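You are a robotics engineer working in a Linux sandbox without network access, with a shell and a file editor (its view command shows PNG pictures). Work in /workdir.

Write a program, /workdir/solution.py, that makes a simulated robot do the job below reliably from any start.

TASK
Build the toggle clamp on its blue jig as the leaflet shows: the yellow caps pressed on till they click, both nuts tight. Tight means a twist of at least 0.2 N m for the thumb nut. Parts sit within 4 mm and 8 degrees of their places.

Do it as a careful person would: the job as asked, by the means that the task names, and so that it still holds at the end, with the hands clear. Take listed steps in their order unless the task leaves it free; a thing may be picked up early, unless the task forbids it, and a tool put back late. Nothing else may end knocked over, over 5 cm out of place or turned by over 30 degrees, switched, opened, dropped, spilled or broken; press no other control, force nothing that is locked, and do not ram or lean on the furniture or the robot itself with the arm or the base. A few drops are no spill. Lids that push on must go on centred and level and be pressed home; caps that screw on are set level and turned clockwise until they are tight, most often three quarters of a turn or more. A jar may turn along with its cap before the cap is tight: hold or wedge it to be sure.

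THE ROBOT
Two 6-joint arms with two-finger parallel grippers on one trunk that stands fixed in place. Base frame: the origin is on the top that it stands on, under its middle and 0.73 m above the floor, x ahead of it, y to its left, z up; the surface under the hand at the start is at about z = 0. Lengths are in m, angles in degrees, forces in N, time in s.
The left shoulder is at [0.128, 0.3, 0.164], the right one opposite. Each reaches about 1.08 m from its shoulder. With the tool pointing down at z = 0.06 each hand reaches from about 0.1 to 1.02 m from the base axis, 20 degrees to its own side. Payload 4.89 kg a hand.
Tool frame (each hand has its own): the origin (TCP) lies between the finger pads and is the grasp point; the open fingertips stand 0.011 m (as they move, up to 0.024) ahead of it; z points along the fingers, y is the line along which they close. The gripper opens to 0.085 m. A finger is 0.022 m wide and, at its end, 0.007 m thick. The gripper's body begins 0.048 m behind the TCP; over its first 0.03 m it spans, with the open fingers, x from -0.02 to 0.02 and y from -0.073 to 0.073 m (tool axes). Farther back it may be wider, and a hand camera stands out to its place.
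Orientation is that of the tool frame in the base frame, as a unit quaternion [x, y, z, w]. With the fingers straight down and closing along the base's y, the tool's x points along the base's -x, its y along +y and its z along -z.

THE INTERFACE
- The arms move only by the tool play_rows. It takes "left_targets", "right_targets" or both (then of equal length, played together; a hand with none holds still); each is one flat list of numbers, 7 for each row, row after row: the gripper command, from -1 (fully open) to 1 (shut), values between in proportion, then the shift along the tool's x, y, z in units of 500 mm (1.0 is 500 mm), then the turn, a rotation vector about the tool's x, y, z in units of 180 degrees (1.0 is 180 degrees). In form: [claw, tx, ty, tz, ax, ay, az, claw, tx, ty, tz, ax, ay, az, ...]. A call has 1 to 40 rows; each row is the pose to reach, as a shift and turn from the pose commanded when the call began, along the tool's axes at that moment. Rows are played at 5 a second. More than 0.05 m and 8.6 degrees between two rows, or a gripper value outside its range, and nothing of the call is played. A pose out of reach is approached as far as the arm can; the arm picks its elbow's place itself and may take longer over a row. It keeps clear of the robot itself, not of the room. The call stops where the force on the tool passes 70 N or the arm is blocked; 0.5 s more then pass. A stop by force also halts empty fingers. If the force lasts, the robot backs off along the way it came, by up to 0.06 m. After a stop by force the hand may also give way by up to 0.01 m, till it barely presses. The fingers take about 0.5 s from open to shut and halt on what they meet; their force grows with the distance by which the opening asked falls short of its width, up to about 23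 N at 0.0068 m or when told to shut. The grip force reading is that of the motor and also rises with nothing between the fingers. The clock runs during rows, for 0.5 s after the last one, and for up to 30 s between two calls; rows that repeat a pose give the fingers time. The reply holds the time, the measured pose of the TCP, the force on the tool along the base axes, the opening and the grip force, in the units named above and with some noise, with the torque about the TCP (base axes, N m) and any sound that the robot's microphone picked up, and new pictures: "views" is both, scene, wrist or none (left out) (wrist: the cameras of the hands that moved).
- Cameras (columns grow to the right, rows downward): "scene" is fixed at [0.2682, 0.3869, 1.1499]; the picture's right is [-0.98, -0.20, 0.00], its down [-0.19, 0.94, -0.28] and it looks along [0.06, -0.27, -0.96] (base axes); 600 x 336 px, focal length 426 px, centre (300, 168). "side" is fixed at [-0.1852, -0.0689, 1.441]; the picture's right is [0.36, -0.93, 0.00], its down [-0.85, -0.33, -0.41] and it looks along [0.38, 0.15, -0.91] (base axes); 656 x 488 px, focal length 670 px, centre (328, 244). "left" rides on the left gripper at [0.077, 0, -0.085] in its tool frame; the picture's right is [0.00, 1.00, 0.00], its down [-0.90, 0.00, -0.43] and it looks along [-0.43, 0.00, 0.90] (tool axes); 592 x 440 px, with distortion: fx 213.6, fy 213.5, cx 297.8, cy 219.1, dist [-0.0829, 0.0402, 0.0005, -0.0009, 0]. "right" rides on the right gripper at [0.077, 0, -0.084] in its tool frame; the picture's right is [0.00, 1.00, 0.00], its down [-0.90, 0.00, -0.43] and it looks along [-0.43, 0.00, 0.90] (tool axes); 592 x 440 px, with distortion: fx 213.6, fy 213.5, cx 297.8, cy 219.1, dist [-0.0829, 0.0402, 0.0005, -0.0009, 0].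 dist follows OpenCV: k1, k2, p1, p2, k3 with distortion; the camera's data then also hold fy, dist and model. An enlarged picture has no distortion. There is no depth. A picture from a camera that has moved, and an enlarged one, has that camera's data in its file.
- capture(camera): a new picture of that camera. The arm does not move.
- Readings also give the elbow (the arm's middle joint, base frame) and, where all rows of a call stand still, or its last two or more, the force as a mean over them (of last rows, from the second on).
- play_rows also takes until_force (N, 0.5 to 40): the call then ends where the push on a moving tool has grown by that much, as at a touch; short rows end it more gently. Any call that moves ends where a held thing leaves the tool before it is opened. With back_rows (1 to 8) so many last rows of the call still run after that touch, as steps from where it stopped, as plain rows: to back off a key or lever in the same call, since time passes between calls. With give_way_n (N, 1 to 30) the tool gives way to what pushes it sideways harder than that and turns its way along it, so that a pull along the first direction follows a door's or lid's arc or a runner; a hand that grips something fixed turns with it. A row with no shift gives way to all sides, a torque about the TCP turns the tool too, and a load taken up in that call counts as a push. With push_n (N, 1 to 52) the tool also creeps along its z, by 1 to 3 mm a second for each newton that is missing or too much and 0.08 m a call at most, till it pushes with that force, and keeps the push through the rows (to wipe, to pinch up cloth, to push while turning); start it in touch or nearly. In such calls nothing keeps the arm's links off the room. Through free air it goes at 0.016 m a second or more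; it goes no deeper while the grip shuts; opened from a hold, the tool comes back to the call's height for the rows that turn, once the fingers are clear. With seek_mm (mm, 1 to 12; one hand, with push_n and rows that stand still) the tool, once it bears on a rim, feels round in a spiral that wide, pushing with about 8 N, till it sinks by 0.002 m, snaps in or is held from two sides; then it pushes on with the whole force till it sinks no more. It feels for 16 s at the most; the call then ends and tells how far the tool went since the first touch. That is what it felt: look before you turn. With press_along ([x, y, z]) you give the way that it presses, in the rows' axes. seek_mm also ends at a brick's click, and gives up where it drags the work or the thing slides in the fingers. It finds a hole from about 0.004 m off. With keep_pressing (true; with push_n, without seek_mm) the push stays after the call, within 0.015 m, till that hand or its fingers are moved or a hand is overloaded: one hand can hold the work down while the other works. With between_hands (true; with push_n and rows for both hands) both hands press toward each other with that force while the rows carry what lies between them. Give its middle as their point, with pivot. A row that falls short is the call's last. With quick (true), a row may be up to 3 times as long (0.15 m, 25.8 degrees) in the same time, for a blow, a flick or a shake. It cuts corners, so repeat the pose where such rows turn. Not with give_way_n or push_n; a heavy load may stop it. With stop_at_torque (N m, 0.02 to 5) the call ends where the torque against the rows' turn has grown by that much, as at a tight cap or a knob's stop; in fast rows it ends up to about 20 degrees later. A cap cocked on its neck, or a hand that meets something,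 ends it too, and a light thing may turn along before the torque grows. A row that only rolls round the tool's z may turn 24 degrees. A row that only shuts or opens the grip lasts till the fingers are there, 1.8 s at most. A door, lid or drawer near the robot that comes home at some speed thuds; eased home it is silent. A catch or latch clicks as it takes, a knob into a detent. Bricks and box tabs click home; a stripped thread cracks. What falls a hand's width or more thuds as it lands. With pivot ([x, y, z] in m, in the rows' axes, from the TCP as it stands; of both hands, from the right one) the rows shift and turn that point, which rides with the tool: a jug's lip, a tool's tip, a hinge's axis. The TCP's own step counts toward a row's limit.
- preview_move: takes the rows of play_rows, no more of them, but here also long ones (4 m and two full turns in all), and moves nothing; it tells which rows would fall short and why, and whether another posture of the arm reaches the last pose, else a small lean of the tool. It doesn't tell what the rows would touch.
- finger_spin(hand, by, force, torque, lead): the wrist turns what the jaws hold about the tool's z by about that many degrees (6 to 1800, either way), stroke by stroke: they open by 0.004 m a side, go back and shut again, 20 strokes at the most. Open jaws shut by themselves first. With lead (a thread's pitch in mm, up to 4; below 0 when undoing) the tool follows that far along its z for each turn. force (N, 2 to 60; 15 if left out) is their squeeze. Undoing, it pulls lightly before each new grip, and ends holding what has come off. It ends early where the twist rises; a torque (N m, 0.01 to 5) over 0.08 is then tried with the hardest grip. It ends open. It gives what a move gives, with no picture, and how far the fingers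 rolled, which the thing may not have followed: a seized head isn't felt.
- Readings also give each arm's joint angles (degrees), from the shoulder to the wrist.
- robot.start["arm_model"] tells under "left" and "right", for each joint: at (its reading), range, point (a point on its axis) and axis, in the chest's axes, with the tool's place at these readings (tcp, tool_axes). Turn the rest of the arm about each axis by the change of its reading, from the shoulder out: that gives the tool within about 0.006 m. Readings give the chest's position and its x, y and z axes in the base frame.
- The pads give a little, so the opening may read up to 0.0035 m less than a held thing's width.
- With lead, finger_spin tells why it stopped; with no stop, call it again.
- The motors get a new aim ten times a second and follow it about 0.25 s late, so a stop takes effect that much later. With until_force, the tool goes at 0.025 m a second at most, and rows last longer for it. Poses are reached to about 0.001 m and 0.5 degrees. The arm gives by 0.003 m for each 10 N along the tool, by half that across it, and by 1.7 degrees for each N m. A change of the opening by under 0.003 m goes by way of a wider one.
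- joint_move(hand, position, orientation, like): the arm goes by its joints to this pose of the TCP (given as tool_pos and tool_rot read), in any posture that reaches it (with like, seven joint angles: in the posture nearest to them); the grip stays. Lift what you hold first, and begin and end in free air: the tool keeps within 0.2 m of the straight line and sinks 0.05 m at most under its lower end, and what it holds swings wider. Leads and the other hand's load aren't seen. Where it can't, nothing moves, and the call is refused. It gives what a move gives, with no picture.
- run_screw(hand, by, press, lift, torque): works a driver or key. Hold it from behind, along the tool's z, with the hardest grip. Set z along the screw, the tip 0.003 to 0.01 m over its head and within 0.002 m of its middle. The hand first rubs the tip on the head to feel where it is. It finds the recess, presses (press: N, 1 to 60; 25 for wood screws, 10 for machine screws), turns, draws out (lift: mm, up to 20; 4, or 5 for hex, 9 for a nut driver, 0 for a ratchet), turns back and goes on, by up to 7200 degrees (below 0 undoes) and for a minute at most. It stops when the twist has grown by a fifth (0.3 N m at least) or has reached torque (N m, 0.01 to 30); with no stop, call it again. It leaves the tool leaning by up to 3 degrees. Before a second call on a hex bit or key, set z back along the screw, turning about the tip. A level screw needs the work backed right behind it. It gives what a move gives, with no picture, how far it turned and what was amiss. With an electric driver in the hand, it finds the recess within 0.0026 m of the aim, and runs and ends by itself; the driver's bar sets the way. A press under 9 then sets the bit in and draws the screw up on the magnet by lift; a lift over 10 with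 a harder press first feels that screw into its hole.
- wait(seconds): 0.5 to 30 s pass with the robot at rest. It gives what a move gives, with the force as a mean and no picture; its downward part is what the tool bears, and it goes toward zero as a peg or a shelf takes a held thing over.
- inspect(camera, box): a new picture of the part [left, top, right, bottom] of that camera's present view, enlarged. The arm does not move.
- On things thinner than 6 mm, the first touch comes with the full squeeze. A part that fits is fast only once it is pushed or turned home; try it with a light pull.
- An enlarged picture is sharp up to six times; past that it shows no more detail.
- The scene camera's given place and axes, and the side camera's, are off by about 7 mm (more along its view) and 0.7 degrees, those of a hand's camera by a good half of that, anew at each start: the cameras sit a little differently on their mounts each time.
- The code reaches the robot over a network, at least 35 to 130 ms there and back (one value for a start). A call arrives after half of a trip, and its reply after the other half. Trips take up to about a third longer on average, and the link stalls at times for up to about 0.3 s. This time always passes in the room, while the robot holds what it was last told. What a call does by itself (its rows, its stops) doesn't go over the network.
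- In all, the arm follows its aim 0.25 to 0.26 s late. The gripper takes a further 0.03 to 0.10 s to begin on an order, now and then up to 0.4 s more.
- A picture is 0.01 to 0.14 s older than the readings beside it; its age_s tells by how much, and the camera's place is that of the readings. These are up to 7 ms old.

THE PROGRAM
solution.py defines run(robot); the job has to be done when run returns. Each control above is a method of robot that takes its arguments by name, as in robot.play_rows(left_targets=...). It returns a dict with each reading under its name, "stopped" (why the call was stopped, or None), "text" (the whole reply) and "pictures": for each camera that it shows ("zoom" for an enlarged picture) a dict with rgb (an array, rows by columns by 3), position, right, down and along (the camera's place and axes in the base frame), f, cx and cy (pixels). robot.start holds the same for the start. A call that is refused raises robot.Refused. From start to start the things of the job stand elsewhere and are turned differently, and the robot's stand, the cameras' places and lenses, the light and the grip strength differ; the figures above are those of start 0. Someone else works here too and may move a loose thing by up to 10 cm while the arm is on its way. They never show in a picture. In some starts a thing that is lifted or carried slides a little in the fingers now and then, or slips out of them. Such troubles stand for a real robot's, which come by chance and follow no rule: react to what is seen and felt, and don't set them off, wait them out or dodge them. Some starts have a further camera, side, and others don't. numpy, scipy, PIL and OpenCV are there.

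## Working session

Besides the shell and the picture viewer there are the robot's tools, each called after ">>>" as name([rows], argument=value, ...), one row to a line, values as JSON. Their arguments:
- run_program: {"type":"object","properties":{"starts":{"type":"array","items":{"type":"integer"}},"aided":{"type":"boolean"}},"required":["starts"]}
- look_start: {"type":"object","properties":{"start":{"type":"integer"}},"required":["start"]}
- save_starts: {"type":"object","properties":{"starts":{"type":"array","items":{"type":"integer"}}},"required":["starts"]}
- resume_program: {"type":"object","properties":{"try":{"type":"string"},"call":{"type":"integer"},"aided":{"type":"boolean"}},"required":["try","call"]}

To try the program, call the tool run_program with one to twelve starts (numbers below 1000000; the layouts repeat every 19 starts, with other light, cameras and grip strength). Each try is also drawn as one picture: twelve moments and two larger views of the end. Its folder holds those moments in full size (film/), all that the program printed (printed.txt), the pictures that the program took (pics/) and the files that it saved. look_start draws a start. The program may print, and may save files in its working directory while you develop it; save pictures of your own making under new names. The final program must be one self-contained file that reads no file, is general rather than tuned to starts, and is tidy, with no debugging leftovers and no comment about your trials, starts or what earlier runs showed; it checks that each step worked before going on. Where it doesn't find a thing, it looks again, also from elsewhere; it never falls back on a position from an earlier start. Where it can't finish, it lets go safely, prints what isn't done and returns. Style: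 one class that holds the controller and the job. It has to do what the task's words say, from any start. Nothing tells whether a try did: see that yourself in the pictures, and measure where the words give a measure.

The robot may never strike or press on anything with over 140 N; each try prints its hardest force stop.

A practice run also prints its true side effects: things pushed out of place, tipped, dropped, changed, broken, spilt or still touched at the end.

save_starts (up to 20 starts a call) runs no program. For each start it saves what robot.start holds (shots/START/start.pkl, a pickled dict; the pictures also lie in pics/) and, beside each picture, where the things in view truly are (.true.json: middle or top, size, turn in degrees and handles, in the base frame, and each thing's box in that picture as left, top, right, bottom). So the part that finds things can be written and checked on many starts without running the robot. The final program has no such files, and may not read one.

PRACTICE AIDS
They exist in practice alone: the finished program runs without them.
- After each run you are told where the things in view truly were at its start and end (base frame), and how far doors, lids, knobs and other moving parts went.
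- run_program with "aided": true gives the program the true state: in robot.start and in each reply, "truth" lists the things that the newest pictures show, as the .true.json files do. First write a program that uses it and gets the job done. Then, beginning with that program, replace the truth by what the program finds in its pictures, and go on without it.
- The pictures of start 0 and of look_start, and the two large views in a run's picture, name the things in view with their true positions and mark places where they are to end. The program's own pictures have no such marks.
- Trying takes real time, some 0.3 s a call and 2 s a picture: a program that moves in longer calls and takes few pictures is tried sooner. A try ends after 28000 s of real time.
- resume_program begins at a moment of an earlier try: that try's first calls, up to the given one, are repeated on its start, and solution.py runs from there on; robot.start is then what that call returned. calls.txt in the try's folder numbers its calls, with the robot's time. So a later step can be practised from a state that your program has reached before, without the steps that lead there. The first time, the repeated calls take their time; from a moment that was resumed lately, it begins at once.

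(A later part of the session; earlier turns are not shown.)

```bash
cd /workdir; cat dev/p4_reach.py; sed -n 1,330p dev/p5_job.py
```

```text
# ---------------------------------------------------------------- reaching

DETOUR, MOST_LEAN = 14, 68


def arm_figures(model, chest):
    """The lengths of an arm, from the robot's own description of it."""
    points, axes = 1000 * (np.array(model["point"]) + chest), np.array(model["axis"])
    tcp = 1000 * (np.array(model["tcp"]) + chest)

    def span(a, b):
        return length(np.cross(points[b] - points[a], axes[1]))
    offset = (points[5] - points[0]) @ axes[1]
    return Record(base=points[0], side=np.sign(offset), offset=abs(offset), upper=span(1, 3), fore=span(3, 4),
                  wrist=abs((points[6] - points[5]) @ axes[5]), hand=abs((tcp - points[5]) @ axes[6]))


def posture(arm, tool):
    """The arm's elbow-up posture for a tool pose, or None where there is none."""
    wrist = tool[:3, 3] - arm.hand * tool[:3, 2]
    radius = length((wrist - arm.base)[:2])
    if radius < arm.offset + 25:
        return None
    bearing = heading(wrist - arm.base) - arm.side * np.degrees(np.arcsin(arm.offset / radius))
    ahead = np.array([np.cos(np.radians(bearing)), np.sin(np.radians(bearing)), 0])
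    aside = np.array([-ahead[1], ahead[0], 0])
    link = np.cross(tool[:3, 2], aside)
    if length(link) < 0.35:
        return None
    link = unit(link)
    out, up = (wrist - arm.wrist * link - arm.base) @ np.array([ahead, Z]).T
    bend = np.arccos(np.clip((out ** 2 + up ** 2 - arm.upper ** 2 - arm.fore ** 2) / (2 * arm.upper * arm.fore), -1, 1))
    if not 12 < np.degrees(bend) < 160:
        return None
    lean = np.arctan2(out, up) - np.arctan2(arm.fore * np.sin(bend), arm.upper + arm.fore * np.cos(bend))
    roll = np.degrees(np.arctan2(np.cross(-link, tool[:3, 0]) @ tool[:3, 2], -link @ tool[:3, 0]))
    return Record(bearing=bearing, roll=roll, wrist=wrist, link=link, inward=arm.side * aside,
                  elbow=arm.base + arm.upper * (np.sin(lean) * ahead + np.cos(lean) * Z),
                  knuckle=arm.base + out * ahead + up * Z)


def spheres(*capsules):
    """Rows of centre and radius that fill the capsules."""
    counts = [capsule[3] for capsule in capsules]
    starts, ends = (np.repeat([(*capsule[end], capsule[2]) for capsule in capsules], counts, axis=0) for end in (0, 1))
    return starts + (ends - starts) * np.array([[index / max(1, count - 1)] for count in counts for index in range(count)])


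def arm_spheres(arm, tool, joints):
    """The arm as three sets of spheres: base to elbow, the forearm, and the wrist with the hand."""
    base, inward, elbow, knuckle = arm.base, joints.inward, joints.elbow, joints.knuckle
    inner = spheres((base - 140 * Z, base - 110 * Z, 74, 2), (base - 70 * Z, base + 15 * Z, 62, 4),
                    (base, base + 150 * inward, 62, 6), (base + 138 * inward, elbow + 138 * inward, 56, 13),
                    (elbow + 150 * inward, elbow, 62, 5))
    middle = spheres((elbow + 7 * inward, knuckle + 7 * inward, 48, 12), (knuckle, knuckle + 145 * inward, 46, 5))
    fixtures = apply(tool, [(0, 0, -85), (0, -50, -55), (0, 50, -55), (55, 0, -100), (82, 0, -90), (-48, 0, -85)])
    outer = spheres((knuckle + arm.offset * inward, joints.wrist + 20 * joints.link, 44, 4),
                    (joints.wrist - 15 * tool[:3, 2], fixtures[0], 42, 7), (fixtures[1], fixtures[2], 24, 4),
                    (fixtures[3], fixtures[4], 22, 2), (fixtures[5], fixtures[5], 26, 1), (tool[:3, 3], tool[:3, 3], 24, 1))
    return inner, middle, outer


def gap(first, second):
    return float((cdist(first[:, :3], second[:, :3]) - first[:, 3:] - second[:, 3]).min())


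def straight(start, end, step, turn_step=7.0, pivot=(0, 0, 0)):
    """Poses along a straight line, the start left out. The turn is about the pivot, given in the tool frame."""
    way, spin = apply(end, pivot) - apply(start, pivot), rotation_vector(end @ inverse(start))
    count = max(1, int(np.ceil(max(length(way) / step, length(spin) / turn_step))))
    return [shift(*(way * part)) @ turn(spin * part, apply(start, pivot)) @ start for part in np.arange(1, count + 1) / count]


def sweep(arm, start, end):
    """Poses along an arc round the arm's base, with the hand turning the way that its last joint allows."""
    first, last = posture(arm, start), posture(arm, end)
    if first is None or last is None:
        return straight(start, end, 40)
    yaw = wrap(last.bearing - first.bearing) - (last.roll - first.roll)
    rest = rotation_vector(inverse(start) @ turn(-yaw * Z) @ end)
    a, b = start[:3, 3] - arm.base, end[:3, 3] - arm.base
    swing = wrap(heading(b) - heading(a))
    b = apply(turn(-swing * Z), b)
    distance = length(b - a) + np.radians(abs(swing)) * max(length(a[:2]), length(b[:2]))
    count = max(1, int(np.ceil(max(distance / 44, (abs(yaw) + length(rest)) / 8))))
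    return [placed_at(turn(yaw * part * Z) @ start @ turn(rest * part), arm.base + apply(turn(swing * part * Z), a + (b - a) * part))
            for part in np.arange(1, count + 1) / count]


def hand_down(point, yaw=0.0, pitch=0.0):
    """The tool pointing down at a point; at yaw 0 its camera looks ahead, and pitch turns the camera downward."""
    return shift(*point) @ turn(yaw * Z) @ turn((180 + pitch) * Y)


def hand_boxes(width, opening):
    """Half of a hand that shuts from an opening to a width, as boxes: from x, to x, from y, to y and up to z."""
    tip, half = tip_reach(width), opening / 2
    return [(-11, 11, width / 2, half + 7, tip), (-8, 8, width / 2, half + 13.5, tip - 6),
            (-20, 20, 0, max(half + 31, 62), tip - 38), (-75, 104, 0, 30, -66), (-46, 46, 0, 46, -72)]


def hand_gap(points, width, opening):
    """The least distance from points in the tool frame to the hand, 6 at the most."""
    x, y, z = points[points[:, 2] < 30].T
    y = np.abs(y)
    return min(functools.reduce(np.maximum, (x0 - x, x - x1, y0 - y, y - y1, z - end)).min(initial=6)
               for x0, x1, y0, y1, end in hand_boxes(width, opening))


def alike(part, pose):
    """The poses in which the part looks the same."""
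    return pose @ part.symmetries


def apart(part, first, second):
    """How far the part has to move at most from one pose to the other."""
    if part.period == 0:
        axis = part.centre + part.radius * np.array([Z, -Z])
        return np.linalg.norm(apply(first, axis) - apply(second, axis), axis=1).max()
    points = part.points[::20]
    return min(np.linalg.norm(apply(first, points) - apply(pose, points), axis=1).max() for pose in alike(part, second))


def holds(part):
    """The ways to hold a part, the best first. Each has the part's pose in the tool frame and tells if it suits fitting."""
    ways = []
    for (rank, grip), flip, pitch, slide, shy in itertools.product(
            enumerate(part.grips), (0, 180) if part.period else (0,), range(-180, 180, 15), (0, 7, -7), (0, 2, 3.5)):
        tool = grip.frame @ turn(flip * Z) @ turn(pitch * Y) @ shift(slide, 0, grip.depth - shy - tip_reach(grip.width))
        fits = grip.fits and (pitch == slide == 0 if part.name == "nut" else abs(pitch) <= 30)
        cost = min(rank, 3) + flip / 120 + (abs(pitch) / 4 if fits else DETOUR) + abs(slide) / 2.5 + shy ** 2 / 1.5
        ways.append(Record(held=inverse(tool), width=grip.width, fits=fits, cost=cost))
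    return sorted(ways, key=lambda way: way.cost)


def set_upright(part, way):
    """The pose over level ground at which a part held this way is best let go to end upright, and its cost."""
    tool = inverse(way.held)
    hand = apply(tool, [(x, y, end) for x0, x1, _, y1, end in hand_boxes(way.width, way.width + 12)
                        for x in (x0, x1) for y in (y1, -y1)])
    slant, axis = angle_between(-tool[:3, 2], Z), unit(np.cross(Z, tool[:3, 2]))
    choices = []
    for tilt in np.linspace(max(0, slant - MOST_LEAN + 1), slant, 12):
        pose = turn(tilt * axis) @ shift(*-part.centre)
        bottom = (part.points @ pose[2, :3]).min()
        fall = max(0, bottom + 1.5 - (hand @ pose[2, :3]).min())
        choices.append((shift(z=fall - bottom - pose[2, 3]) @ pose, (tilt / 15) ** 2 + (slant - tilt) / 15 + fall / 2))
    return min(choices, key=lambda choice: choice[1])


# ---------------------------------------------------------------- the job

SIDES = {"left": 1, "right": -1}
OTHER = {"left": "right", "right": "left"}
OPEN = 85
MARGIN, ROBOT_MARGIN = 6.0, 17.0
HOVER = 55
THREAD_PITCH, THREAD_LENGTH = 1.25, 7.5
NUT_TORQUE, LEAST_TORQUE = 0.3, 0.23
LENS = shift(77, 0, -85) @ turn(-25.5 * Y) @ turn(90 * Z)
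POLE = spheres(((0, 0, 10), (0, 0, 50), 50, 2), ((-20, 0, 100), (48, 0, 100), 32, 3), ((-8, 0, 90), (-170, 0, 740), 28, 22),
               ((-130, -40, 850), (-130, 40, 850), 65, 2))

# The workplace in the jig's frame: raised flats as middle, half size and height, then the walls and the leaflet.
FLATS = [((30, 60.5), (380, 160), BOARD_TOP), ((30, 37.4), (134.4, 96.9), JIG_TOP)]
SIDE_WALL, BACK_WALL, LEAFLET_END, LEAFLET_FOOT = -595, 437, -40, 237

# The leaflet's steps: the part, its height over the jig, how far above that it first meets its pins, and what locates it.
STEPS = [("foot", foot_shape, 0, 9, [("jig", LEFT_STUD), ("jig", RIGHT_STUD)]),
         ("arm", arm_shape, 5, 40, [("foot", LEFT_STUD), ("jig", 0.8 * ARM_END)]),
         ("link", link_shape, 5, 40, [("foot", RIGHT_STUD), ("jig", LINK_PIN)]),
         ("handle", handle_shape, 15, 19, [("arm", ARM_PIN), ("link", LINK_PIN)]),
         ("left cap", cap_shape, 27, 9, [("arm", ARM_PIN)]),
         ("right cap", cap_shape, 27, 9, [("link", LINK_PIN)]),
         ("strap", strap_shape, 17, 28, [("foot", LEFT_STUD), ("foot", RIGHT_STUD)]),
         ("left nut", nut_shape, 33.2, 11.8, [("foot", LEFT_STUD)]),
         ("right nut", nut_shape, 33.2, 11.8, [("foot", RIGHT_STUD)])]


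class ClampBuilder:
    """Finds the kit with the hand cameras and puts the clamp together, part by part."""

    def __init__(self, robot):
        self.robot, self.reading = robot, robot.start
        chest = np.array(robot.start["chest position"])
        self.arm = {hand: arm_figures(robot.start["arm_model"][hand], chest) for hand in SIDES}
        self.aim = {hand: self.tool(hand) for hand in SIDES}
        self.jaws = dict.fromkeys(SIDES, OPEN)
        self.mount = dict.fromkeys(SIDES, np.eye(4))
        self.hand, self.load = "right", None
        self.jig = Record(name="jig", part=jig_shape(), pose=None, fitted=True)
        shapes = {make: make() for _, make, *_ in STEPS}
        self.things = [Record(name=name, part=shapes[make], level=level, rise=rise, anchors=anchors, pose=None, fitted=False,
                              strayed=False) for name, make, level, rise, anchors in STEPS]
        self.named = {thing.name: thing for thing in [self.jig, *self.things]}
        self.parked = {hand: self.arm_at(hand, self.parking(hand)) for hand in SIDES}
        self.mirages, self.barred, self.snapped = [], [], False

    # ------------------------------------------------------------ moving

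    def call(self, control, **arguments):
        reply = getattr(self.robot, control)(**arguments)
        if "left_tool_pos" in reply:
            self.reading = reply
        for sound in re.findall(r"snap|click|pop", str(reply.get("heard"))):
            self.snapped = sound != "pop"
        return reply

    def tool(self, hand=None):
        hand = hand or self.hand
        pose = shift(*1000 * np.array(self.reading[hand + "_tool_pos"]))
        pose[:3, :3] = Rotation.from_quat(self.reading[hand + "_tool_rot"]).as_matrix()
        return pose

    def width(self):
        return 1000 * self.reading[self.hand + "_gripper_width"]

    def rows(self, poses):
        """The poses as the working hand's rows."""
        rows, spin = [], np.zeros(3)
        for pose in poses:
            step = inverse(self.aim[self.hand]) @ pose
            vector = rotation_vector(step)
            spin = min((vector, vector - 360 * unit(vector)), key=lambda other: length(other - spin))
            rows += [1 - 2 * self.jaws[self.hand] / OPEN, *step[:3, 3] / 500, *spin / 180]
        return {self.hand + "_targets": list(map(float, rows))}

    def reachable(self, poses):
        """Whether the robot itself finds that it can follow the poses."""
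        return "short" not in self.call("preview_move", **self.rows(poses[::-1 - len(poses) // 40][::-1]))["text"]

    def play(self, poses, **options):
        """Plays the poses as rows. Returns why the arm stopped early, or None."""
        hand = self.hand
        for first in range(0, len(poses), 20):
            batch = poses[first:first + 20]
            reply = self.call("play_rows", **self.rows(batch), **options)
            stopped = reply["stopped"] or ("out of reach" if "short by" in reply["text"] else None)
            if "row's line" in str(stopped):
                line = [pose for a, b in zip([self.aim[hand], *batch], batch) for pose in [a, *straight(a, b, 0.1)]]
                self.aim[hand] = min(line, key=lambda pose: length((pose - self.tool())[:3, 3]))
            else:
                self.aim[hand] = self.tool() if stopped else batch[-1]
            if self.load and ("left the tool" in str(stopped) or not self.holding(self.load.width)):
                self.lose_load()
                return "the hand is empty"
            if stopped:
                return stopped
        return None

    def set_jaws(self, opening):
        self.jaws[self.hand] = opening
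        self.play([self.aim[self.hand]])

    def parking(self, hand):
        return hand_down(self.arm[hand].base + (320, -135 * SIDES[hand], 440))

    def arm_at(self, hand, tool):
        """An arm as spheres. Where its posture is unknown, its base stands for it."""
        joints = posture(self.arm[hand], tool)
        return np.c_[[self.arm[hand].base], [200]] if joints is None else np.vstack(arm_spheres(self.arm[hand], tool, joints))

    def clearance(self, hand, tool, other_arm):
        """The room that the arm has to spare from itself, the other arm and the furniture; below zero where it can't go."""
        joints = posture(self.arm[hand], tool)
        if joints is None or abs(joints.roll) > 168 or abs(joints.bearing) > 160:
            return -100.0
        inner, middle, outer = arm_spheres(self.arm[hand], tool, joints)
        moving = np.vstack([inner[6:], middle, outer])
        gaps = [min(gap(outer, inner), gap(outer[7:], middle[:11]), gap(moving, other_arm)) - ROBOT_MARGIN,
                gap(moving, POLE), (moving[:-1, 2] - moving[:-1, 3]).min()]
        if self.load:
            carried = apply(tool @ self.load.held, self.load.thing.part.points[::60])
            gaps.append(gap(np.c_[carried, np.zeros(len(carried))], np.vstack([inner, other_arm, POLE])))
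        if self.jig.pose is not None:
            (x, y, _), z, radius = apply(inverse(self.jig.pose), moving[:, :3]).T, moving[:, 2], moving[:, 3]
            leaflet = np.maximum.reduce([0.866 * (LEAFLET_FOOT - y) + 0.5 * z, x - LEAFLET_END, z - 270])
            gaps += [(np.minimum(x - SIDE_WALL, BACK_WALL - y) - radius).min() - 3, (leaflet - radius)[:-1].min()]
        return min(gaps)

    def safe_height(self, tool):
        """The height at which a hand turned like this, and what it holds, pass over everything on the bench."""
        lowest = (gripper_shape(round(self.width())).points @ tool[2, :3]).min()
        if self.load:
            lowest = min(lowest, (apply(self.load.held, self.load.thing.part.points) @ tool[2, :3]).min())
        tops = [apply(pose, part.points)[:, 2].max() for part, pose in self.bodies()]
        return max([58.0, *tops]) + 12 - lowest

    def routes(self, goal):
        """Lists of poses that lead over the things on the bench to the goal with the arm clear."""
        hand, arm, start = self.hand, self.arm[self.hand], self.aim[self.hand]
        room = functools.partial(self.clearance, hand, other_arm=self.arm_at(OTHER[hand], self.aim[OTHER[hand]]))
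        if room(goal) < MARGIN / 2:
            return
        height, least = max(self.safe_height(start), self.safe_height(goal)), min(MARGIN / 2, room(start)) - 2

        def way_out(pose):
            rise = max(0, height - pose[2, 3])
            up = max([shift(z=rise) @ pose, pose @ shift(z=rise / min(pose[2, 2], -0.5))], key=lambda up: min(room(up), 12))
            out = max([up] + [shift(*way) @ up for way in circle((0, 0), 70)[::5]], key=lambda out: min(room(out), 25))
            return [pose] + (straight(pose, up, 30) if rise else []) + (straight(up, out, 35) if out is not up else [])
        leaving, arriving = way_out(start), way_out(goal)[::-1]
        hubs = [hand_down(arm.base + (x, -y * SIDES[hand], z), yaw)
                for x, y, z in ((330, 230, 0), (380, 120, 160), (300, 380, 60)) for yaw in (0, 90, -90)]
        for stops in [[]] + [[hub] for hub in hubs]:
            stops = [leaving[-1], *stops, arriving[0]]
            poses = leaving[1:] + [pose for a, b in zip(stops, stops[1:]) for pose in sweep(arm, a, b)] + arriving[1:]
            if all(room(pose) > least for pose in poses):
                yield poses

    def travel(self, goal, onward=()):
        """Moves through free air to the goal, if the onward poses are in reach from there. Returns whether it got there."""
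        for tolerance in (2.5, 5):
            poses = next((poses for poses in itertools.islice(self.routes(goal), 3) if self.reachable([*poses, *onward])), None)
            if poses is None or self.play(poses + [goal]):
                return False
            error = inverse(goal) @ self.tool()
            if length(error[:3, 3]) < tolerance and length(rotation_vector(error)) < tolerance / 2.5:
                # The arm lands with some scatter, so one reading corrects the commanded pose only in part.
                self.aim[self.hand] = goal @ shift(*0.3 * error[:3, 3]) @ turn(0.3 * rotation_vector(error))
                return True
            self.aim[self.hand] = self.tool()
        return False

    def glide(self, goal, step=10.0, **options):
        """A short straight move. Returns why the arm stopped early, or None."""
        return self.play(straight(self.aim[self.hand], goal, step), **options)

    def park(self):
        goal = self.parking(self.hand)
        return length((self.aim[self.hand] - goal)[:3, 3]) < 20 or self.travel(goal)

    def use(self, hand):
        """Makes this the working hand, with the other one parked."""
        self.hand = OTHER[hand]
        if not self.park():
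            raise RuntimeError(f"the {self.hand} arm could not be parked")
        self.hand = hand

    # ------------------------------------------------------------ the bench

    def ground(self, points, grow=0.0):
        """The height of the table, the board or the jig under the points."""
        local = apply(inverse(self.jig.pose), points)[:, :2]
        return np.max([top * (np.abs(local - middle) < np.add(half, grow)).all(1) for middle, half, top in FLATS], axis=0)

    def bodies(self, but=None):
        """The shape and pose of each thing that is known to lie on the bench."""
        return [(thing.part, thing.pose) for thing in self.named.values() if thing.pose is not None and thing is not but]

    def clamp(self):
        """The shape and pose of each part that is fitted."""
        return [(thing.part, thing.pose) for thing in self.things if thing.fitted]

    def surroundings(self, point, but):
        """Points on the ground and on the other things round a point."""
        grid = np.vstack([np.mgrid[-40:41:2.5, -40:41:2.5].reshape(2, -1).T, np.mgrid[-150:151:9, -150:151:9].reshape(2, -1).T])
        grid = np.c_[grid + point[:2], np.zeros(len(grid))]
        grid[:, 2] = self.ground(grid, 2.5)
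        things = np.vstack([apply(pose, part.points) for part, pose in self.bodies(but)])
        things = things[(things[:, 2] > self.ground(things) + 1) & (np.abs(things - point) < 150).all(1)]
        return Record(ground=grid, things=things)

    def overlaps(self, thing, pose):
        """Whether the part would take up the room of another one, whose pose is only roughly known while it is loose."""
        points, middle = apply(pose, thing.part.points[::1 + len(thing.part.points) // 200]), apply(pose, thing.part.centre)
        for other in self.things:
            if other is not thing and other.pose is not None \
                    and length(apply(other.pose, other.part.centre) - middle) < other.part.radius + thing.part.radius:
                gaps = cdist(points, apply(other.pose, other.part.points)).min(1)
                if (gaps < 2.5).mean() > 0.5 or not other.fitted and (gaps < 5).mean() > 0.35:
                    return True
        return False

    def seat(self, thing):
        """Where the part belongs, by the parts that locate it."""
        found = np.array([apply(self.named[host].pose, flat(point)) for host, point in thing.anchors])
        drawn = np.array([flat(point) for _, point in thing.anchors]) * (len(found) > 1)
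        yaw = heading(found[-1] - found[0]) - heading(drawn[-1] - drawn[0])
        return shift(*found.mean(0)[:2], JIG_TOP + thing.level) @ turn(yaw * Z) @ shift(*-drawn.mean(0))

    # ------------------------------------------------------------ looking

    def look(self, point, radius):
        """An enlarged picture of the room round a point."""
        lens, tool = self.robot.start["pictures"][self.hand], self.tool()
        local, size = apply(inverse(tool @ LENS), point), np.array(lens["rgb"].shape[1::-1])
        half = size / size[1] * np.clip(lens["f"] * radius / local[2], size[1] / 12, size[1] / 2)
        middle = np.clip(local[:2] / local[2] * lens["f"] + (lens["cx"], lens["cy"]), half, size - half)
        box = np.r_[middle - half, middle + half].round().tolist()
        picture = self.call("inspect", camera=self.hand, box=box)["pictures"]["zoom"]
        axes = Rotation.from_matrix(np.c_[picture["right"], picture["down"], picture["along"]])
        tool[:3, :3] = axes.as_matrix() @ LENS[:3, :3].T
        return Record(rgb=picture["rgb"], f=picture["f"], centre=np.array([picture["cx"], picture["cy"]]) - 0.5, cache={}, known=[],
                      nominal=tool @ LENS, camera=tool @ LENS @ self.mount[self.hand], tool=tool,
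                      gripper=gripper_shape(round(self.width())))

    def look_from(self, point, radius, distance, yaw, pitch=0):
        """Looks at a point from this side, or from the nearest that the hand can take. Returns the view, or None."""
        back = shift(0.18 * distance - LENS[0, 3], 0, -distance - LENS[2, 3])
        for aside, lean in itertools.product((0, 30, -30, 180, 60, -60, 90, -90, 135, -135), (0, -15, 15)):
            if self.travel(hand_down(point, yaw + aside, pitch + lean) @ back):
                return self.look(point, radius)
        return None

    def find_jig(self):
        jig, scope = self.jig.part, scope_round((0, 0, BOARD_TOP), np.inf, 4)
        for hand, point in (("right", (330, 0, 0)), ("left", (330, 200, 0)), ("right", (330, -250, 0)), ("right", (450, 0, 0))):
            self.use(hand)
            view = self.look_from(point, 400, 420, 0)
            poses = [refine(jig, pose, [view], (8, 6, 4, 3, 2, 2), (20, 20, 3, 0.5, 0.5, 10))
                     for pose in itertools.islice(match_outline(view, jig, 0 * Z, scope) if view else [], 4)]
            for pose in sorted(poses, key=lambda pose: -likeness(jig, pose, view))[:1]:
                if likeness(jig, pose, view) > 0.4:
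                    return shift(*pose[:2, 3], JIG_TOP) @ turn(heading(pose[:3, 0]) * Z)
        raise RuntimeError("the jig was not found")

    def survey(self, nudge=(0, 0)):
        """Views of the working hand's side of the bench."""
        side, ahead = SIDES[self.hand], heading(self.jig.pose[:3, 1])
        points = [apply(self.jig.pose, (30 - side * out + nudge[0], 35 + nudge[1], -20)) for out in (30, 190, 350)]
        views = [self.look_from(point, 215, 370, ahead + 90 * side) for point in points]
        return [view for view in views if view]

    def calibrate(self, far_views):
        """Learns how the working hand's camera sits on its mount, from views of the jig."""
        jig, ahead = self.jig, heading(self.jig.pose[:3, 1])
        views = [self.look_from(apply(jig.pose, (x, y, 0)), 90, 195, ahead + yaw * SIDES[self.hand], pitch)
                 for x, y, yaw, pitch in ((30, 50, 140, -10), (-10, 30, 60, 12), (30, 20, 0, -25), (70, 50, -70, 12))]
        views = [view for view in views if view]
        if len(views) >= 3:
            jig.pose, self.mount[self.hand] = calibrate_camera(jig.part, jig.pose, views + far_views)
        if len(views) < 3 or min(edge_support(jig.part, jig.pose, view) for view in views) < 0.4:
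            raise RuntimeError(f"the {self.hand} camera's views of the jig don't agree")

    def discount_fitted(self, views):
        """Keeps the edges of the jig, the label and the fitted parts from being taken for a loose part's in these views."""
        for view in views:
            if not view.known:
                view.known, view.cache = [(self.jig.part, self.jig.pose), (label_shape(), self.jig.pose), *self.clamp()], {}

    def sightings(self, part, view, tilts, scope):
        """Rough poses at which the view seems to show the part, each set down. The leaflet's pictures don't count."""
        def possible(pose):
            points = apply(pose, part.points[::1 + len(part.points) // 60])
            x, y, _ = apply(inverse(self.jig.pose), points).T
            return (((x < LEAFLET_END - 30) & (y > LEAFLET_FOOT)).mean() < 0.15 and in_sight(view, points, ()).mean() > 0.6
                    and colour_support(part, pose, view) > 0.4)
        poses = [pose for tilt in tilts for pose in itertools.islice(
            filter(possible, match_outline(view, part, tilt, scope)), 1 if len(tilts) > 20 else 2 if any(tilt) else 4)]
        sightings = []
        for pose in poses:
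            low = toward_camera(view, part, pose, self.misfit(part, pose))
            high = self.lowered(view, part, toward_camera(view, part, low, 40))
            sightings += [low, high] if high[2, 3] > low[2, 3] + 6 else [low]
        return sightings

    def lowered(self, view, part, pose):
        """The pose moved down the line of sight till the part meets the ground or the clamp."""
        for _ in range(5):
            step = self.misfit(part, pose)
            pose = toward_camera(view, part, pose, step)
            if step > -1.5:
                break
        return pose

    def air_under(self, points):
        """How far each point is above the ground or from the clamp and the jig's posts."""
        gaps = points[:, 2] - self.ground(points, 3)
        if gaps.max() > 0 and self.ground(points, 30).max() == JIG_TOP:
            rests = np.vstack([apply(pose, part.points) for part, pose in [(self.jig.part, self.jig.pose), *self.clamp()]])
            gaps = np.minimum(gaps, cKDTree(rests[rests[:, 2] > JIG_TOP + 1]).query(points)[0] - 1.5)
        return gaps

    def misfit(self, part, pose):
        """How far a part would have to rise, or to sink (below zero), to come to rest."""
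        points = apply(pose, part.points[::1 + len(part.points) // 800])
        return max(0.0, (self.ground(points, -3) - points[:, 2]).max()) - max(0.0, self.air_under(points).min())
```

```bash
cd /workdir; sed -n 330,780p dev/p5_job.py
```

```text
        return max(0.0, (self.ground(points, -3) - points[:, 2]).max()) - max(0.0, self.air_under(points).min())

    def doubt(self, part, pose, tolerance):
        """1 for a part that could rest like this, more for one that is sunk, afloat or out of balance."""
        points = apply(pose, part.points[::1 + len(part.points) // 800])
        gaps = self.air_under(points)
        feet = cv2.convexHull(points[gaps < max(0, gaps.min()) + 6, :2].astype(np.float32))
        overhang = -cv2.pointPolygonTest(feet, tuple(points.mean(0)[:2]), True)
        return 1 + (self.misfit(part, pose) / tolerance) ** 2 + min(1.0, max(0, overhang - 4) / 15) ** 2

    def credit(self, thing, pose, views):
        """How well the views bear out this pose of a loose part, and whether the part could lie like that."""
        if self.overlaps(thing, pose):
            return 0.0
        borne = np.mean([likeness(thing.part, pose, view, self.clamp()) for view in views])
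        return borne / self.doubt(thing.part, pose, 12 if len(views) == 1 else 5)

    def candidates(self, part, view, views, stage):
        """Poses of a part that a view suggests, each with its likeness in all views that show it.

        The stages try the part upright, then fallen over, then at any tilt on the jig, then at any tilt anywhere.
        """
        def fitted(pose, view):
            return refine(part, pose, [view], (5, 4, 3, 2, 1.5, 1), (10, 10, 3, 10, 10, 10))
        if (part.name, stage) not in view.cache:
            view.cache[part.name, stage] = found = []
            tilts = [part.leans, part.falls, all_tilts(part), all_tilts(part)][stage]
            scope = scope_round(apply(self.jig.pose, (30, 37, 6)), 175, 2.5) if stage == 2 else scope_round(5 * Z, np.inf, 2.5)
            for pose in self.sightings(part, view, tilts, scope):
                pose = fitted(pose, view)
                if likeness(part, pose, view) > 0.25:
                    pose = fitted(toward_camera(view, part, pose, self.misfit(part, pose)), view)
                    scores = [likeness(part, pose, view, self.clamp())]
                    scores += [likeness(part, fitted(pose, other), other, self.clamp()) for other in views
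                               if other is not view and visible_edges(other, part, pose)[1] > 0.8] or [0.7 * scores[0]]
                    found.append((pose, np.mean(scores) / self.doubt(part, pose, 12)))
        return view.cache[part.name, stage]

    def search(self, thing, views):
        """The likeliest pose of a loose part in wide views, or None."""
        part, best, best_rank = thing.part, None, 0
        self.discount_fitted(views)
        for stage, enough in enumerate((0.62, 0.45, 0.38, 0)):
            for view in views:
                for pose, score in self.candidates(part, view, views, stage) if best_rank < 0.65 else ():
                    refuted = sum(seen is part and length(apply(pose, part.centre) - at) < 25 for seen, at in self.mirages)
                    rank = score * (0.85 if stage else 1) * 0.7 ** refuted
                    if score > 0.27 and rank > best_rank and not self.overlaps(thing, pose):
                        best, best_rank = pose, rank
            if best_rank > enough:
                break
        return best

    def take_stock(self, views):
        """Finds all loose parts anew, the large ones first."""
        loose = [thing for thing in self.things if not thing.fitted]
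        for thing in loose:
            thing.pose = None
        for thing in sorted(loose, key=lambda thing: ("handle", "foot", "arm", "link", "nut", "cap", "strap").index(thing.part.name)):
            thing.pose = self.search(thing, views)

    def ranked_fits(self, thing, poses, views):
        """Fits a loose part to close views from each of the poses. Returns pairs of pose and credit, the best first."""
        self.discount_fitted(views)
        fits = [refine(thing.part, pose, views, (5, 4, 3, 2, 1.5, 1, 0.7, 0.5), (10, 10, 5, 15, 15, 15), self.clamp())
                for pose in poses]
        return sorted(((pose, self.credit(thing, pose, views)) for pose in fits), key=lambda fit: -fit[1])

    def best_fit(self, thing, poses, views):
        """The best fit from these poses and from their look-alikes, and its credit."""
        part, pose = thing.part, self.ranked_fits(thing, poses, views)[0][0]
        turns = [0 * Z, 180 * Z, 180 * pose[:3, 0], 12 * X, -12 * X, 12 * Y, -12 * Y]
        return self.ranked_fits(thing, [turn(vector, apply(pose, part.centre)) @ pose for vector in turns], views)[0]

    def guesses(self, thing, view):
        """The poses that a close view suggests for a part that may lie in any way round its last known place."""
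        part, (x, y, z) = thing.part, apply(thing.pose, thing.part.centre)
        level = max(self.ground(np.array([[x, y, z]]))[0], z - 15)
        poses = self.sightings(part, view, part.leans + part.falls + all_tilts(part), scope_round((x, y, level), part.radius + 45, 1.5))
        return [toward_camera(view, part, pose, self.misfit(part, pose) + rise)
                for pose, _ in self.ranked_fits(thing, poses, [view])[:6] for rise in (0, 8)]

    def examine(self, thing):
        """Looks closely at where a loose part was last seen, twice if in doubt. Returns the views, if the part is there."""
        part, middle = thing.part, apply(thing.pose, thing.part.centre)
        plan = self.plan(thing)
        nearest = min(SIDES, key=lambda hand: abs(length((middle - self.arm[hand].base)[:2]) - 450) - 150 * (hand == self.hand))
        self.use(plan.hand if plan else nearest)
        yaw = heading(-plan.pick[:3, 0]) if plan else 0
        aside = np.copysign(100, wrap(heading(-self.aim[self.hand][:3, 0]) - yaw))
        views, poses, score = [], [], 0
        for side in (yaw + aside, yaw - aside / 4):
            view = self.look_from(apply(thing.pose, part.centre), part.radius + 35, 170 + part.radius, side, -12)
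            if view is None:
                break
            views.append(view)
            pose, score = self.best_fit(thing, [thing.pose], views)
            if score < 0.68:
                poses += self.guesses(thing, view)
                pose, score = self.best_fit(thing, [pose, *poses], views)
            if score > 0.3:
                thing.pose = toward_camera(view, part, pose, self.misfit(part, pose) * (len(views) == 1))
            if not 0.3 < score < 0.68:
                break
        if score > 0.42:
            return views
        self.mirages.append((part, middle))
        return None

    def locate(self, thing):
        """Finds a loose part: where it was, then round there, then all over the bench. Returns close views of it."""
        for attempt in range(thing.strayed, 5):
            if attempt == 1 and thing.pose is not None:
                view = self.look_from(apply(thing.pose, thing.part.centre), 190, 330, heading(-self.aim[self.hand][:3, 0]))
                thing.pose = self.search(thing, [view] if view else [])
            elif attempt:
                views = []
                for hand in (self.hand, OTHER[self.hand]):
                    self.use(hand)
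                    views += self.survey([(0, 0), (0, 0), (70, -70), (-70, 50)][attempt - 1])
                self.take_stock(views)
            close_views = thing.pose is not None and self.examine(thing)
            if close_views:
                thing.strayed = False
                return close_views
        raise RuntimeError(f"the {thing.name} was not found")

    # ------------------------------------------------------------ planning

    def hand_cost(self, hand, tool, width, around):
        """How awkward it is to have the hand there with its jaws round this width; infinite where it can't be."""
        lean = np.degrees(np.arccos(min(1.0, -tool[2, 2])))
        if lean > MOST_LEAN or any(by == hand and length((pose - tool)[:3, 3]) < 12
                                   and length(rotation_vector(inverse(pose) @ tool)) < 20 for by, pose in self.barred):
            return np.inf
        floor, things = (hand_gap(apply(inverse(tool), points), width, width + 7) for points in (around.ground, around.things))
        if min(floor, things) < 0.8:
            return np.inf
        room = np.inf
        for back in (0, HOVER, 90):
            room = min(room, self.clearance(hand, tool @ shift(z=-back), self.parked[OTHER[hand]]))
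            if room < MARGIN:
                return np.inf
        return lean / 10 + max(0, 30 - room) ** 2 / 50 + max(0, 5 - things)

    def handiest(self, hand, part, pose, way, around):
        """The best tool pose for holding a part at this pose in this way, and its cost."""
        tools = [variant @ inverse(way.held) for variant in alike(part, pose)]
        costs = [self.hand_cost(hand, tool, way.width, around) + abs(wrap(heading(-tool[:3, 0]) - heading(-self.aim[hand][:3, 0]))) / 200
                 for tool in tools]
        return tools[np.argmin(costs)], min(costs)

    def plan(self, thing):
        """The best way to pick a part up: so that the same hand can fit it, else so that it can be laid down better."""
        part, seat = thing.part, self.seat(thing)
        here, there = (self.surroundings(apply(pose, part.centre), thing) for pose in (thing.pose, seat))
        best, least = None, np.inf
        for way in holds(part):
            if way.cost >= least or part.period and (thing.pose[2, :3] @ way.held[2, :3]) > 0:
                continue
            for hand in SIDES:
                pick, cost = self.handiest(hand, part, thing.pose, way, here)
                cost += way.cost + 2 * (hand != self.hand)
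                if cost >= least:
                    continue
                place, onward = self.handiest(hand, part, seat, way, there) if way.fits else set_upright(part, way)
                if cost + onward < least and hand_gap(apply(way.held, part.points), way.width + 2, way.width + 7) > 0:
                    least = cost + onward
                    best = Record(hand=hand, pick=pick, place=place, width=way.width, fits=way.fits, cost=least)
        return best

    def free_spots(self, part):
        """Points on the board, the roomiest and nearest first."""
        spots = apply(self.jig.pose, [(30 + side * out, y, BOARD_TOP - JIG_TOP)
                                      for side in (1, -1) for out in range(190, 320, 30) for y in range(-30, 160, 30)])
        taken = np.vstack([apply(pose, body.points[::10]) for body, pose in self.bodies()])
        room = cdist(spots[:, :2], taken[:, :2]).min(1) - part.radius
        way = np.linalg.norm((spots - self.aim[self.hand][:3, 3])[:, :2], axis=1)
        return spots[np.argsort(way / 25 - np.minimum(room, 45))][:20]

    # ------------------------------------------------------------ handling

    def holding(self, width):
        return abs(self.width() - width + 1) < 4

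    def lose_load(self):
        """Notes that the part has left the fingers, and where to look for it first."""
        load, self.load, self.jaws[self.hand] = self.load, None, OPEN
        part, pose = load.thing.part, self.tool() @ load.held
        for place in (load.origin, self.seat(load.thing)):
            if length((apply(pose, part.centre) - apply(place, part.centre))[:2]) < 40:
                load.thing.pose = place
                return
        points = apply(pose, part.points)
        load.thing.pose, load.thing.strayed = shift(z=(self.ground(points) - points[:, 2]).max()) @ pose, True

    def pick(self, thing):
        """Finds a loose part and grips it. Returns whether it is in the hand and can be fitted as it is held."""
        part, views, steady = thing.part, self.locate(thing), False
        for _ in range(12):
            plan = self.plan(thing)
            if plan is None:
                break
            self.use(plan.hand)
            above = plan.pick @ shift(z=-HOVER)
            step = inverse(self.aim[self.hand]) @ above
            if steady and length(step[:3, 3]) < 15 and length(rotation_vector(step)) < 20 and self.reachable([above, plan.pick]):
                if self.grasp(thing, plan):
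                    return plan.fits
                break
            if not self.travel(above, [plan.pick]):
                self.barred.append((plan.hand, plan.pick))
                continue
            views = [*views[-2:], self.look(apply(thing.pose, part.centre), part.radius + 12)]
            pose, score = self.best_fit(thing, [thing.pose], views)
            if min(score, self.credit(thing, pose, views[-1:])) < 0.38:
                break
            thing.pose, steady = pose, True
        self.mirages.append((part, apply(thing.pose, part.centre)))
        thing.strayed = True
        return False

    def grasp(self, thing, plan):
        above, near = plan.pick @ shift(z=-HOVER), plan.pick @ shift(z=-18)
        around = self.surroundings(plan.pick[:3, 3], thing)
        points = apply(inverse(plan.pick), np.vstack([around.ground, around.things]))
        spare = next((spare for spare in (18, 14, 10) if hand_gap(points, plan.width, plan.width + spare) > 0.8), 7)
        self.jaws[self.hand] = min(OPEN, plan.width + spare)
        self.glide(above)
        self.play(straight(above, near, 10) + straight(near, plan.pick, 2), until_force=4)
        if length((self.aim[self.hand] - plan.pick)[:3, 3]) < 2.5:
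            self.set_jaws(0)
            if self.holding(plan.width):
                held = inverse(self.tool()) @ thing.pose
                held[1, 3] = (inverse(plan.pick) @ thing.pose)[1, 3]
                self.load = Record(thing=thing, width=plan.width, held=held, origin=thing.pose, place=plan.place)
                thing.pose = None
                return True
        self.release(plan.width + spare)
        return False

    def release(self, opening):
        """Opens the jaws a little and draws the hand away."""
        self.load = None
        self.set_jaws(min(OPEN, opening))
        self.glide(shift(z=45) @ self.aim[self.hand])
        self.jaws[self.hand] = OPEN
        self.glide(shift(z=15) @ self.aim[self.hand])

    def put_down(self):
        """Lays the held part on a free spot of the board, as upright as the hold allows."""
        load, thing = self.load, self.load.thing
        self.travel(placed_at(self.aim[self.hand], (*self.aim[self.hand][:2, 3], self.safe_height(self.aim[self.hand]))))
        if self.load:
            self.check_load()
        lying = set_upright(thing.part, load)[0]
        for spot in self.free_spots(thing.part):
            around, now = self.surroundings(spot, thing), heading(-self.aim[self.hand][:3, 0])
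            tools = [shift(*spot) @ turn(yaw * Z) @ lying @ inverse(load.held) for yaw in range(0, 360, 30)]
            costs = [self.hand_cost(self.hand, tool, load.width, around) + abs(wrap(heading(-tool[:3, 0]) - now)) / 200
                     for tool in tools]
            tool = tools[np.argmin(costs)]
            if self.load and np.isfinite(min(costs)) and self.travel(shift(z=20) @ tool):
                self.glide(tool, 1.5, until_force=3)
                thing.pose = shift(*spot) @ turn(heading((tool @ load.held)[:3, 0]) * Z) @ shift(*-thing.part.centre * (1, 1, 0))
                self.release(load.width + 12)
            if self.load is None:
                return
        raise RuntimeError(f"there is no place to put the {thing.name} down")

    def check_load(self):
        """Measures how the part lies in the hand. Returns whether it was seen there."""
        load, part, others = self.load, self.load.thing.part, self.bodies()
        view = self.look(apply(self.tool() @ load.held, part.centre), part.radius + 8)

        def fitted(slip):
            pose = view.tool @ slip @ load.held
            for reaches in ((3, 2, 1.5), (1, 0.7, 0.5)):
                pose = refine(part, pose, [view], reaches, (1, 1, 1, 2, 2, 2), others)
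            return pose, likeness(part, pose, view, others)
        pose, score = fitted(np.eye(4))
        if score < 0.6:
            slips = [shift(x, 0, z) @ turn(pitch * Y, (0, 0, 18))
                     for x, z, pitch in itertools.product((0, -5, 5), (0, 5), (0, -10, 10, -22, 22))]
            slid, slid_score = max(map(fitted, slips), key=lambda fit: fit[1])
            if slid_score > score + 0.08:
                pose, score = slid, slid_score
        if score > 0.3:
            load.held = inverse(view.tool) @ pose
        return score > 0.3

    # ------------------------------------------------------------ fitting

    def fit(self, thing):
        """Carries the held part to its seat and makes it fast there. Returns whether that was done."""
        part, seat, load = thing.part, self.seat(thing), self.load
        around, up, goal = self.surroundings(apply(seat, part.centre), thing), shift(z=thing.rise + 7), load.place
        for _ in range(2):
            if not (self.travel(up @ goal) and self.check_load()):
                return False
            goal = min((variant @ inverse(load.held) for variant in alike(part, seat)),
                       key=lambda tool: length(rotation_vector(inverse(goal) @ tool)))
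            if not self.fits_as_held(goal, around) or self.glide(up @ goal):
                return False
            self.snapped = False
            if self.insert(thing, goal) and (part.name != "cap" or self.press_home()):
                return self.screw_on(thing) if part.name == "nut" else self.let_go(thing)
            if not self.load or self.glide(shift(z=(up @ goal - self.aim[self.hand])[2, 3]) @ self.aim[self.hand], 5):
                return False
        return False

    def fits_as_held(self, goal, around):
        """Whether the hand has room at the goal, however the part has shifted in it. A nut must lie on the tool's axis."""
        load = self.load
        if load.thing.part.name == "nut" and (length(apply(load.held, load.thing.part.centre)[:2]) > 1.6
                                              or angle_between(load.held[:3, 2], -Z) > 5):
            return False
        return (angle_between(goal[:3, 2], -Z) < 45
                and hand_gap(apply(inverse(goal), np.vstack([around.ground, around.things])), load.width, load.width + 4) > -1)

    def insert(self, thing, goal):
        """Lowers the held part over its pins, feeling for them if it meets a rim. Returns whether it got all the way."""
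        allowed = {"nut": THREAD_LENGTH + 1, "cap": 3.5}.get(thing.part.name, 1.8)
        heights = np.r_[np.arange(thing.rise + 3, thing.rise - 6, -1), np.arange(thing.rise - 6, 3, -2.5), np.arange(3, -2.1, -1)]
        for feeling in (False, True):
            if feeling:
                self.play([self.aim[self.hand]] * 3, push_n=10, seek_mm=3, press_along=(-self.aim[self.hand][2, :3]).tolist())
                self.aim[self.hand] = self.tool()
                goal = placed_at(goal, (*self.tool()[:2, 3], goal[2, 3]))
            below = heights[heights < self.aim[self.hand][2, 3] - goal[2, 3]]
            if self.load:
                self.play([shift(z=z) @ goal for z in np.unique(below)[::-1]], until_force=8)
            if not self.load or self.tool()[2, 3] - goal[2, 3] < allowed:
                break
        return bool(self.load) and self.tool()[2, 3] - goal[2, 3] < allowed

    def press_home(self):
        """Presses the held cap down, a little harder each time, till it clicks."""
        for force in (12, 16, 21):
            if self.load and not self.snapped:
                self.glide(shift(z=-2 - force / 2.5) @ self.aim[self.hand], 0.7, until_force=force)
        return self.snapped

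    def spin(self, degrees):
        """Turns the nut between the fingers, clockwise from above. Returns whether that ended early."""
        reply = self.call("finger_spin", hand=self.hand, by=degrees, lead=np.copysign(THREAD_PITCH, degrees), torque=NUT_TORQUE)
        self.aim[self.hand], self.jaws[self.hand] = self.tool(), self.width()
        return bool(reply["stopped"])

    def wring(self):
        """Turns the nut on slowly with the hardest grip, and lets go. Returns whether it bore the twist of a tight nut."""
        opening, start = self.jaws[self.hand], self.aim[self.hand]
        self.set_jaws(0)
        unloaded = self.reading[self.hand + "_ft_torque"][2]
        stopped = self.play([start @ turn(angle * Z) for angle in range(2, 41, 2)], stop_at_torque=NUT_TORQUE)
        twist = self.reading[self.hand + "_ft_torque"][2] - unloaded
        self.set_jaws(opening)
        self.glide(start)
        return "torque" in str(stopped) or abs(twist) > LEAST_TORQUE

    def screw_on(self, thing):
        """Runs the nut down its stud till it is tight on the strap. A nut that won't go down is taken off again."""
        part, seat, load, height = thing.part, self.seat(thing), self.load, THREAD_LENGTH
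        self.load = None
        for degrees in (360, 900, 900, 900, 900, 900):
            stiff = self.spin(degrees)
            expected = max(0, height - THREAD_PITCH * self.reading["fingers rolled"] / 360)
            view = self.look(apply(seat, part.centre), 30)
            fits = [refine(part, shift(z=z) @ seat, [view], (2, 1.5, 1, 0.7, 0.5), (0.4, 0.4, 5, 0.5, 0.5, 1))
                    for z in (expected, (expected + height) / 2, height)]
            thing.pose = max(fits, key=lambda pose: likeness(part, pose, view))
            height = thing.pose[2, 3] - seat[2, 3]
            if likeness(part, thing.pose, view) < 0.4 or height > expected + 3 or stiff and height > 2:
                break
            grip = (*thing.pose[:2, 3], thing.pose[2, 3] + 6.5 + tip_reach(load.width))
            self.glide(hand_down(grip, heading(-self.aim[self.hand][:3, 0])))
            if height < 2 and (stiff or expected == 0) and self.wring():
                self.release(load.width + 10)
                thing.fitted = True
                return True
        for _ in range(5):
            self.spin(-900)
            if self.holding(load.width):
                self.load, self.jaws[self.hand], thing.pose = load, 0, None
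                return False
        self.release(load.width + 10)
        raise RuntimeError(f"the {thing.name} could be neither tightened nor taken off")

    def let_go(self, thing):
        """Leaves the part in its seat. Returns whether it is seen to sit there, at once or from another side."""
        part, seat = thing.part, self.seat(thing)
        self.release(self.width() + 8)
        middle, others = apply(seat, part.centre), self.bodies(thing)
        views = [self.look(middle, part.radius + 8)]
        for aside in (90, -180, None):
            thing.pose = refine(part, seat, views, (3, 2, 1.5, 1, 0.7, 0.5), (3, 3, 3, 3, 3, 3), others)
            seated = length(apply(thing.pose, part.centre) - middle) < 2.5 and apart(part, thing.pose, seat) < 2.5 + part.radius / 30
            if seated and np.mean([likeness(part, thing.pose, view, others) for view in views]) > 0.4:
                thing.pose = refine(part, seat, views, (1.5, 1, 0.7, 0.5), (1, 1, 0.01, 0.01, 0.01, 1), others)
                thing.fitted = True
                break
            if aside:
                view = self.look_from(middle, part.radius + 15, 150 + part.radius, heading(-self.aim[self.hand][:3, 0]) + aside, -12)
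                views += [view] if view else []
        return thing.fitted

    # ------------------------------------------------------------ the whole job

    def prepare(self):
        self.jig.pose, views = self.find_jig(), []
        for hand in (self.hand, OTHER[self.hand]):
            self.use(hand)
            far_views = self.survey()
            self.calibrate(far_views)
            views += far_views
        self.take_stock(views)

    def build(self, thing):
        for _ in range(8):
            if self.pick(thing) and self.fit(thing):
                return
            if self.load:
                self.put_down()
        raise RuntimeError(f"the {thing.name} could not be fitted")

    def clear_hands(self):
        if self.load:
            self.put_down()
        self.use(OTHER[self.hand])

    def run(self):
        try:
            self.prepare()
            for thing in self.things:
                self.build(thing)
        except (RuntimeError, self.robot.Refused) as trouble:
            print(f"Stopped: {trouble}.")
        try:
            self.clear_hands()
        except (RuntimeError, self.robot.Refused) as trouble:
            print(f"The hands are not clear: {trouble}.")
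        missing = [thing.name for thing in self.things if not thing.fitted]
        print("Not done: " + ", ".join(missing) + "." if missing else "The clamp is built: both caps clicked, both nuts are tight.")
```

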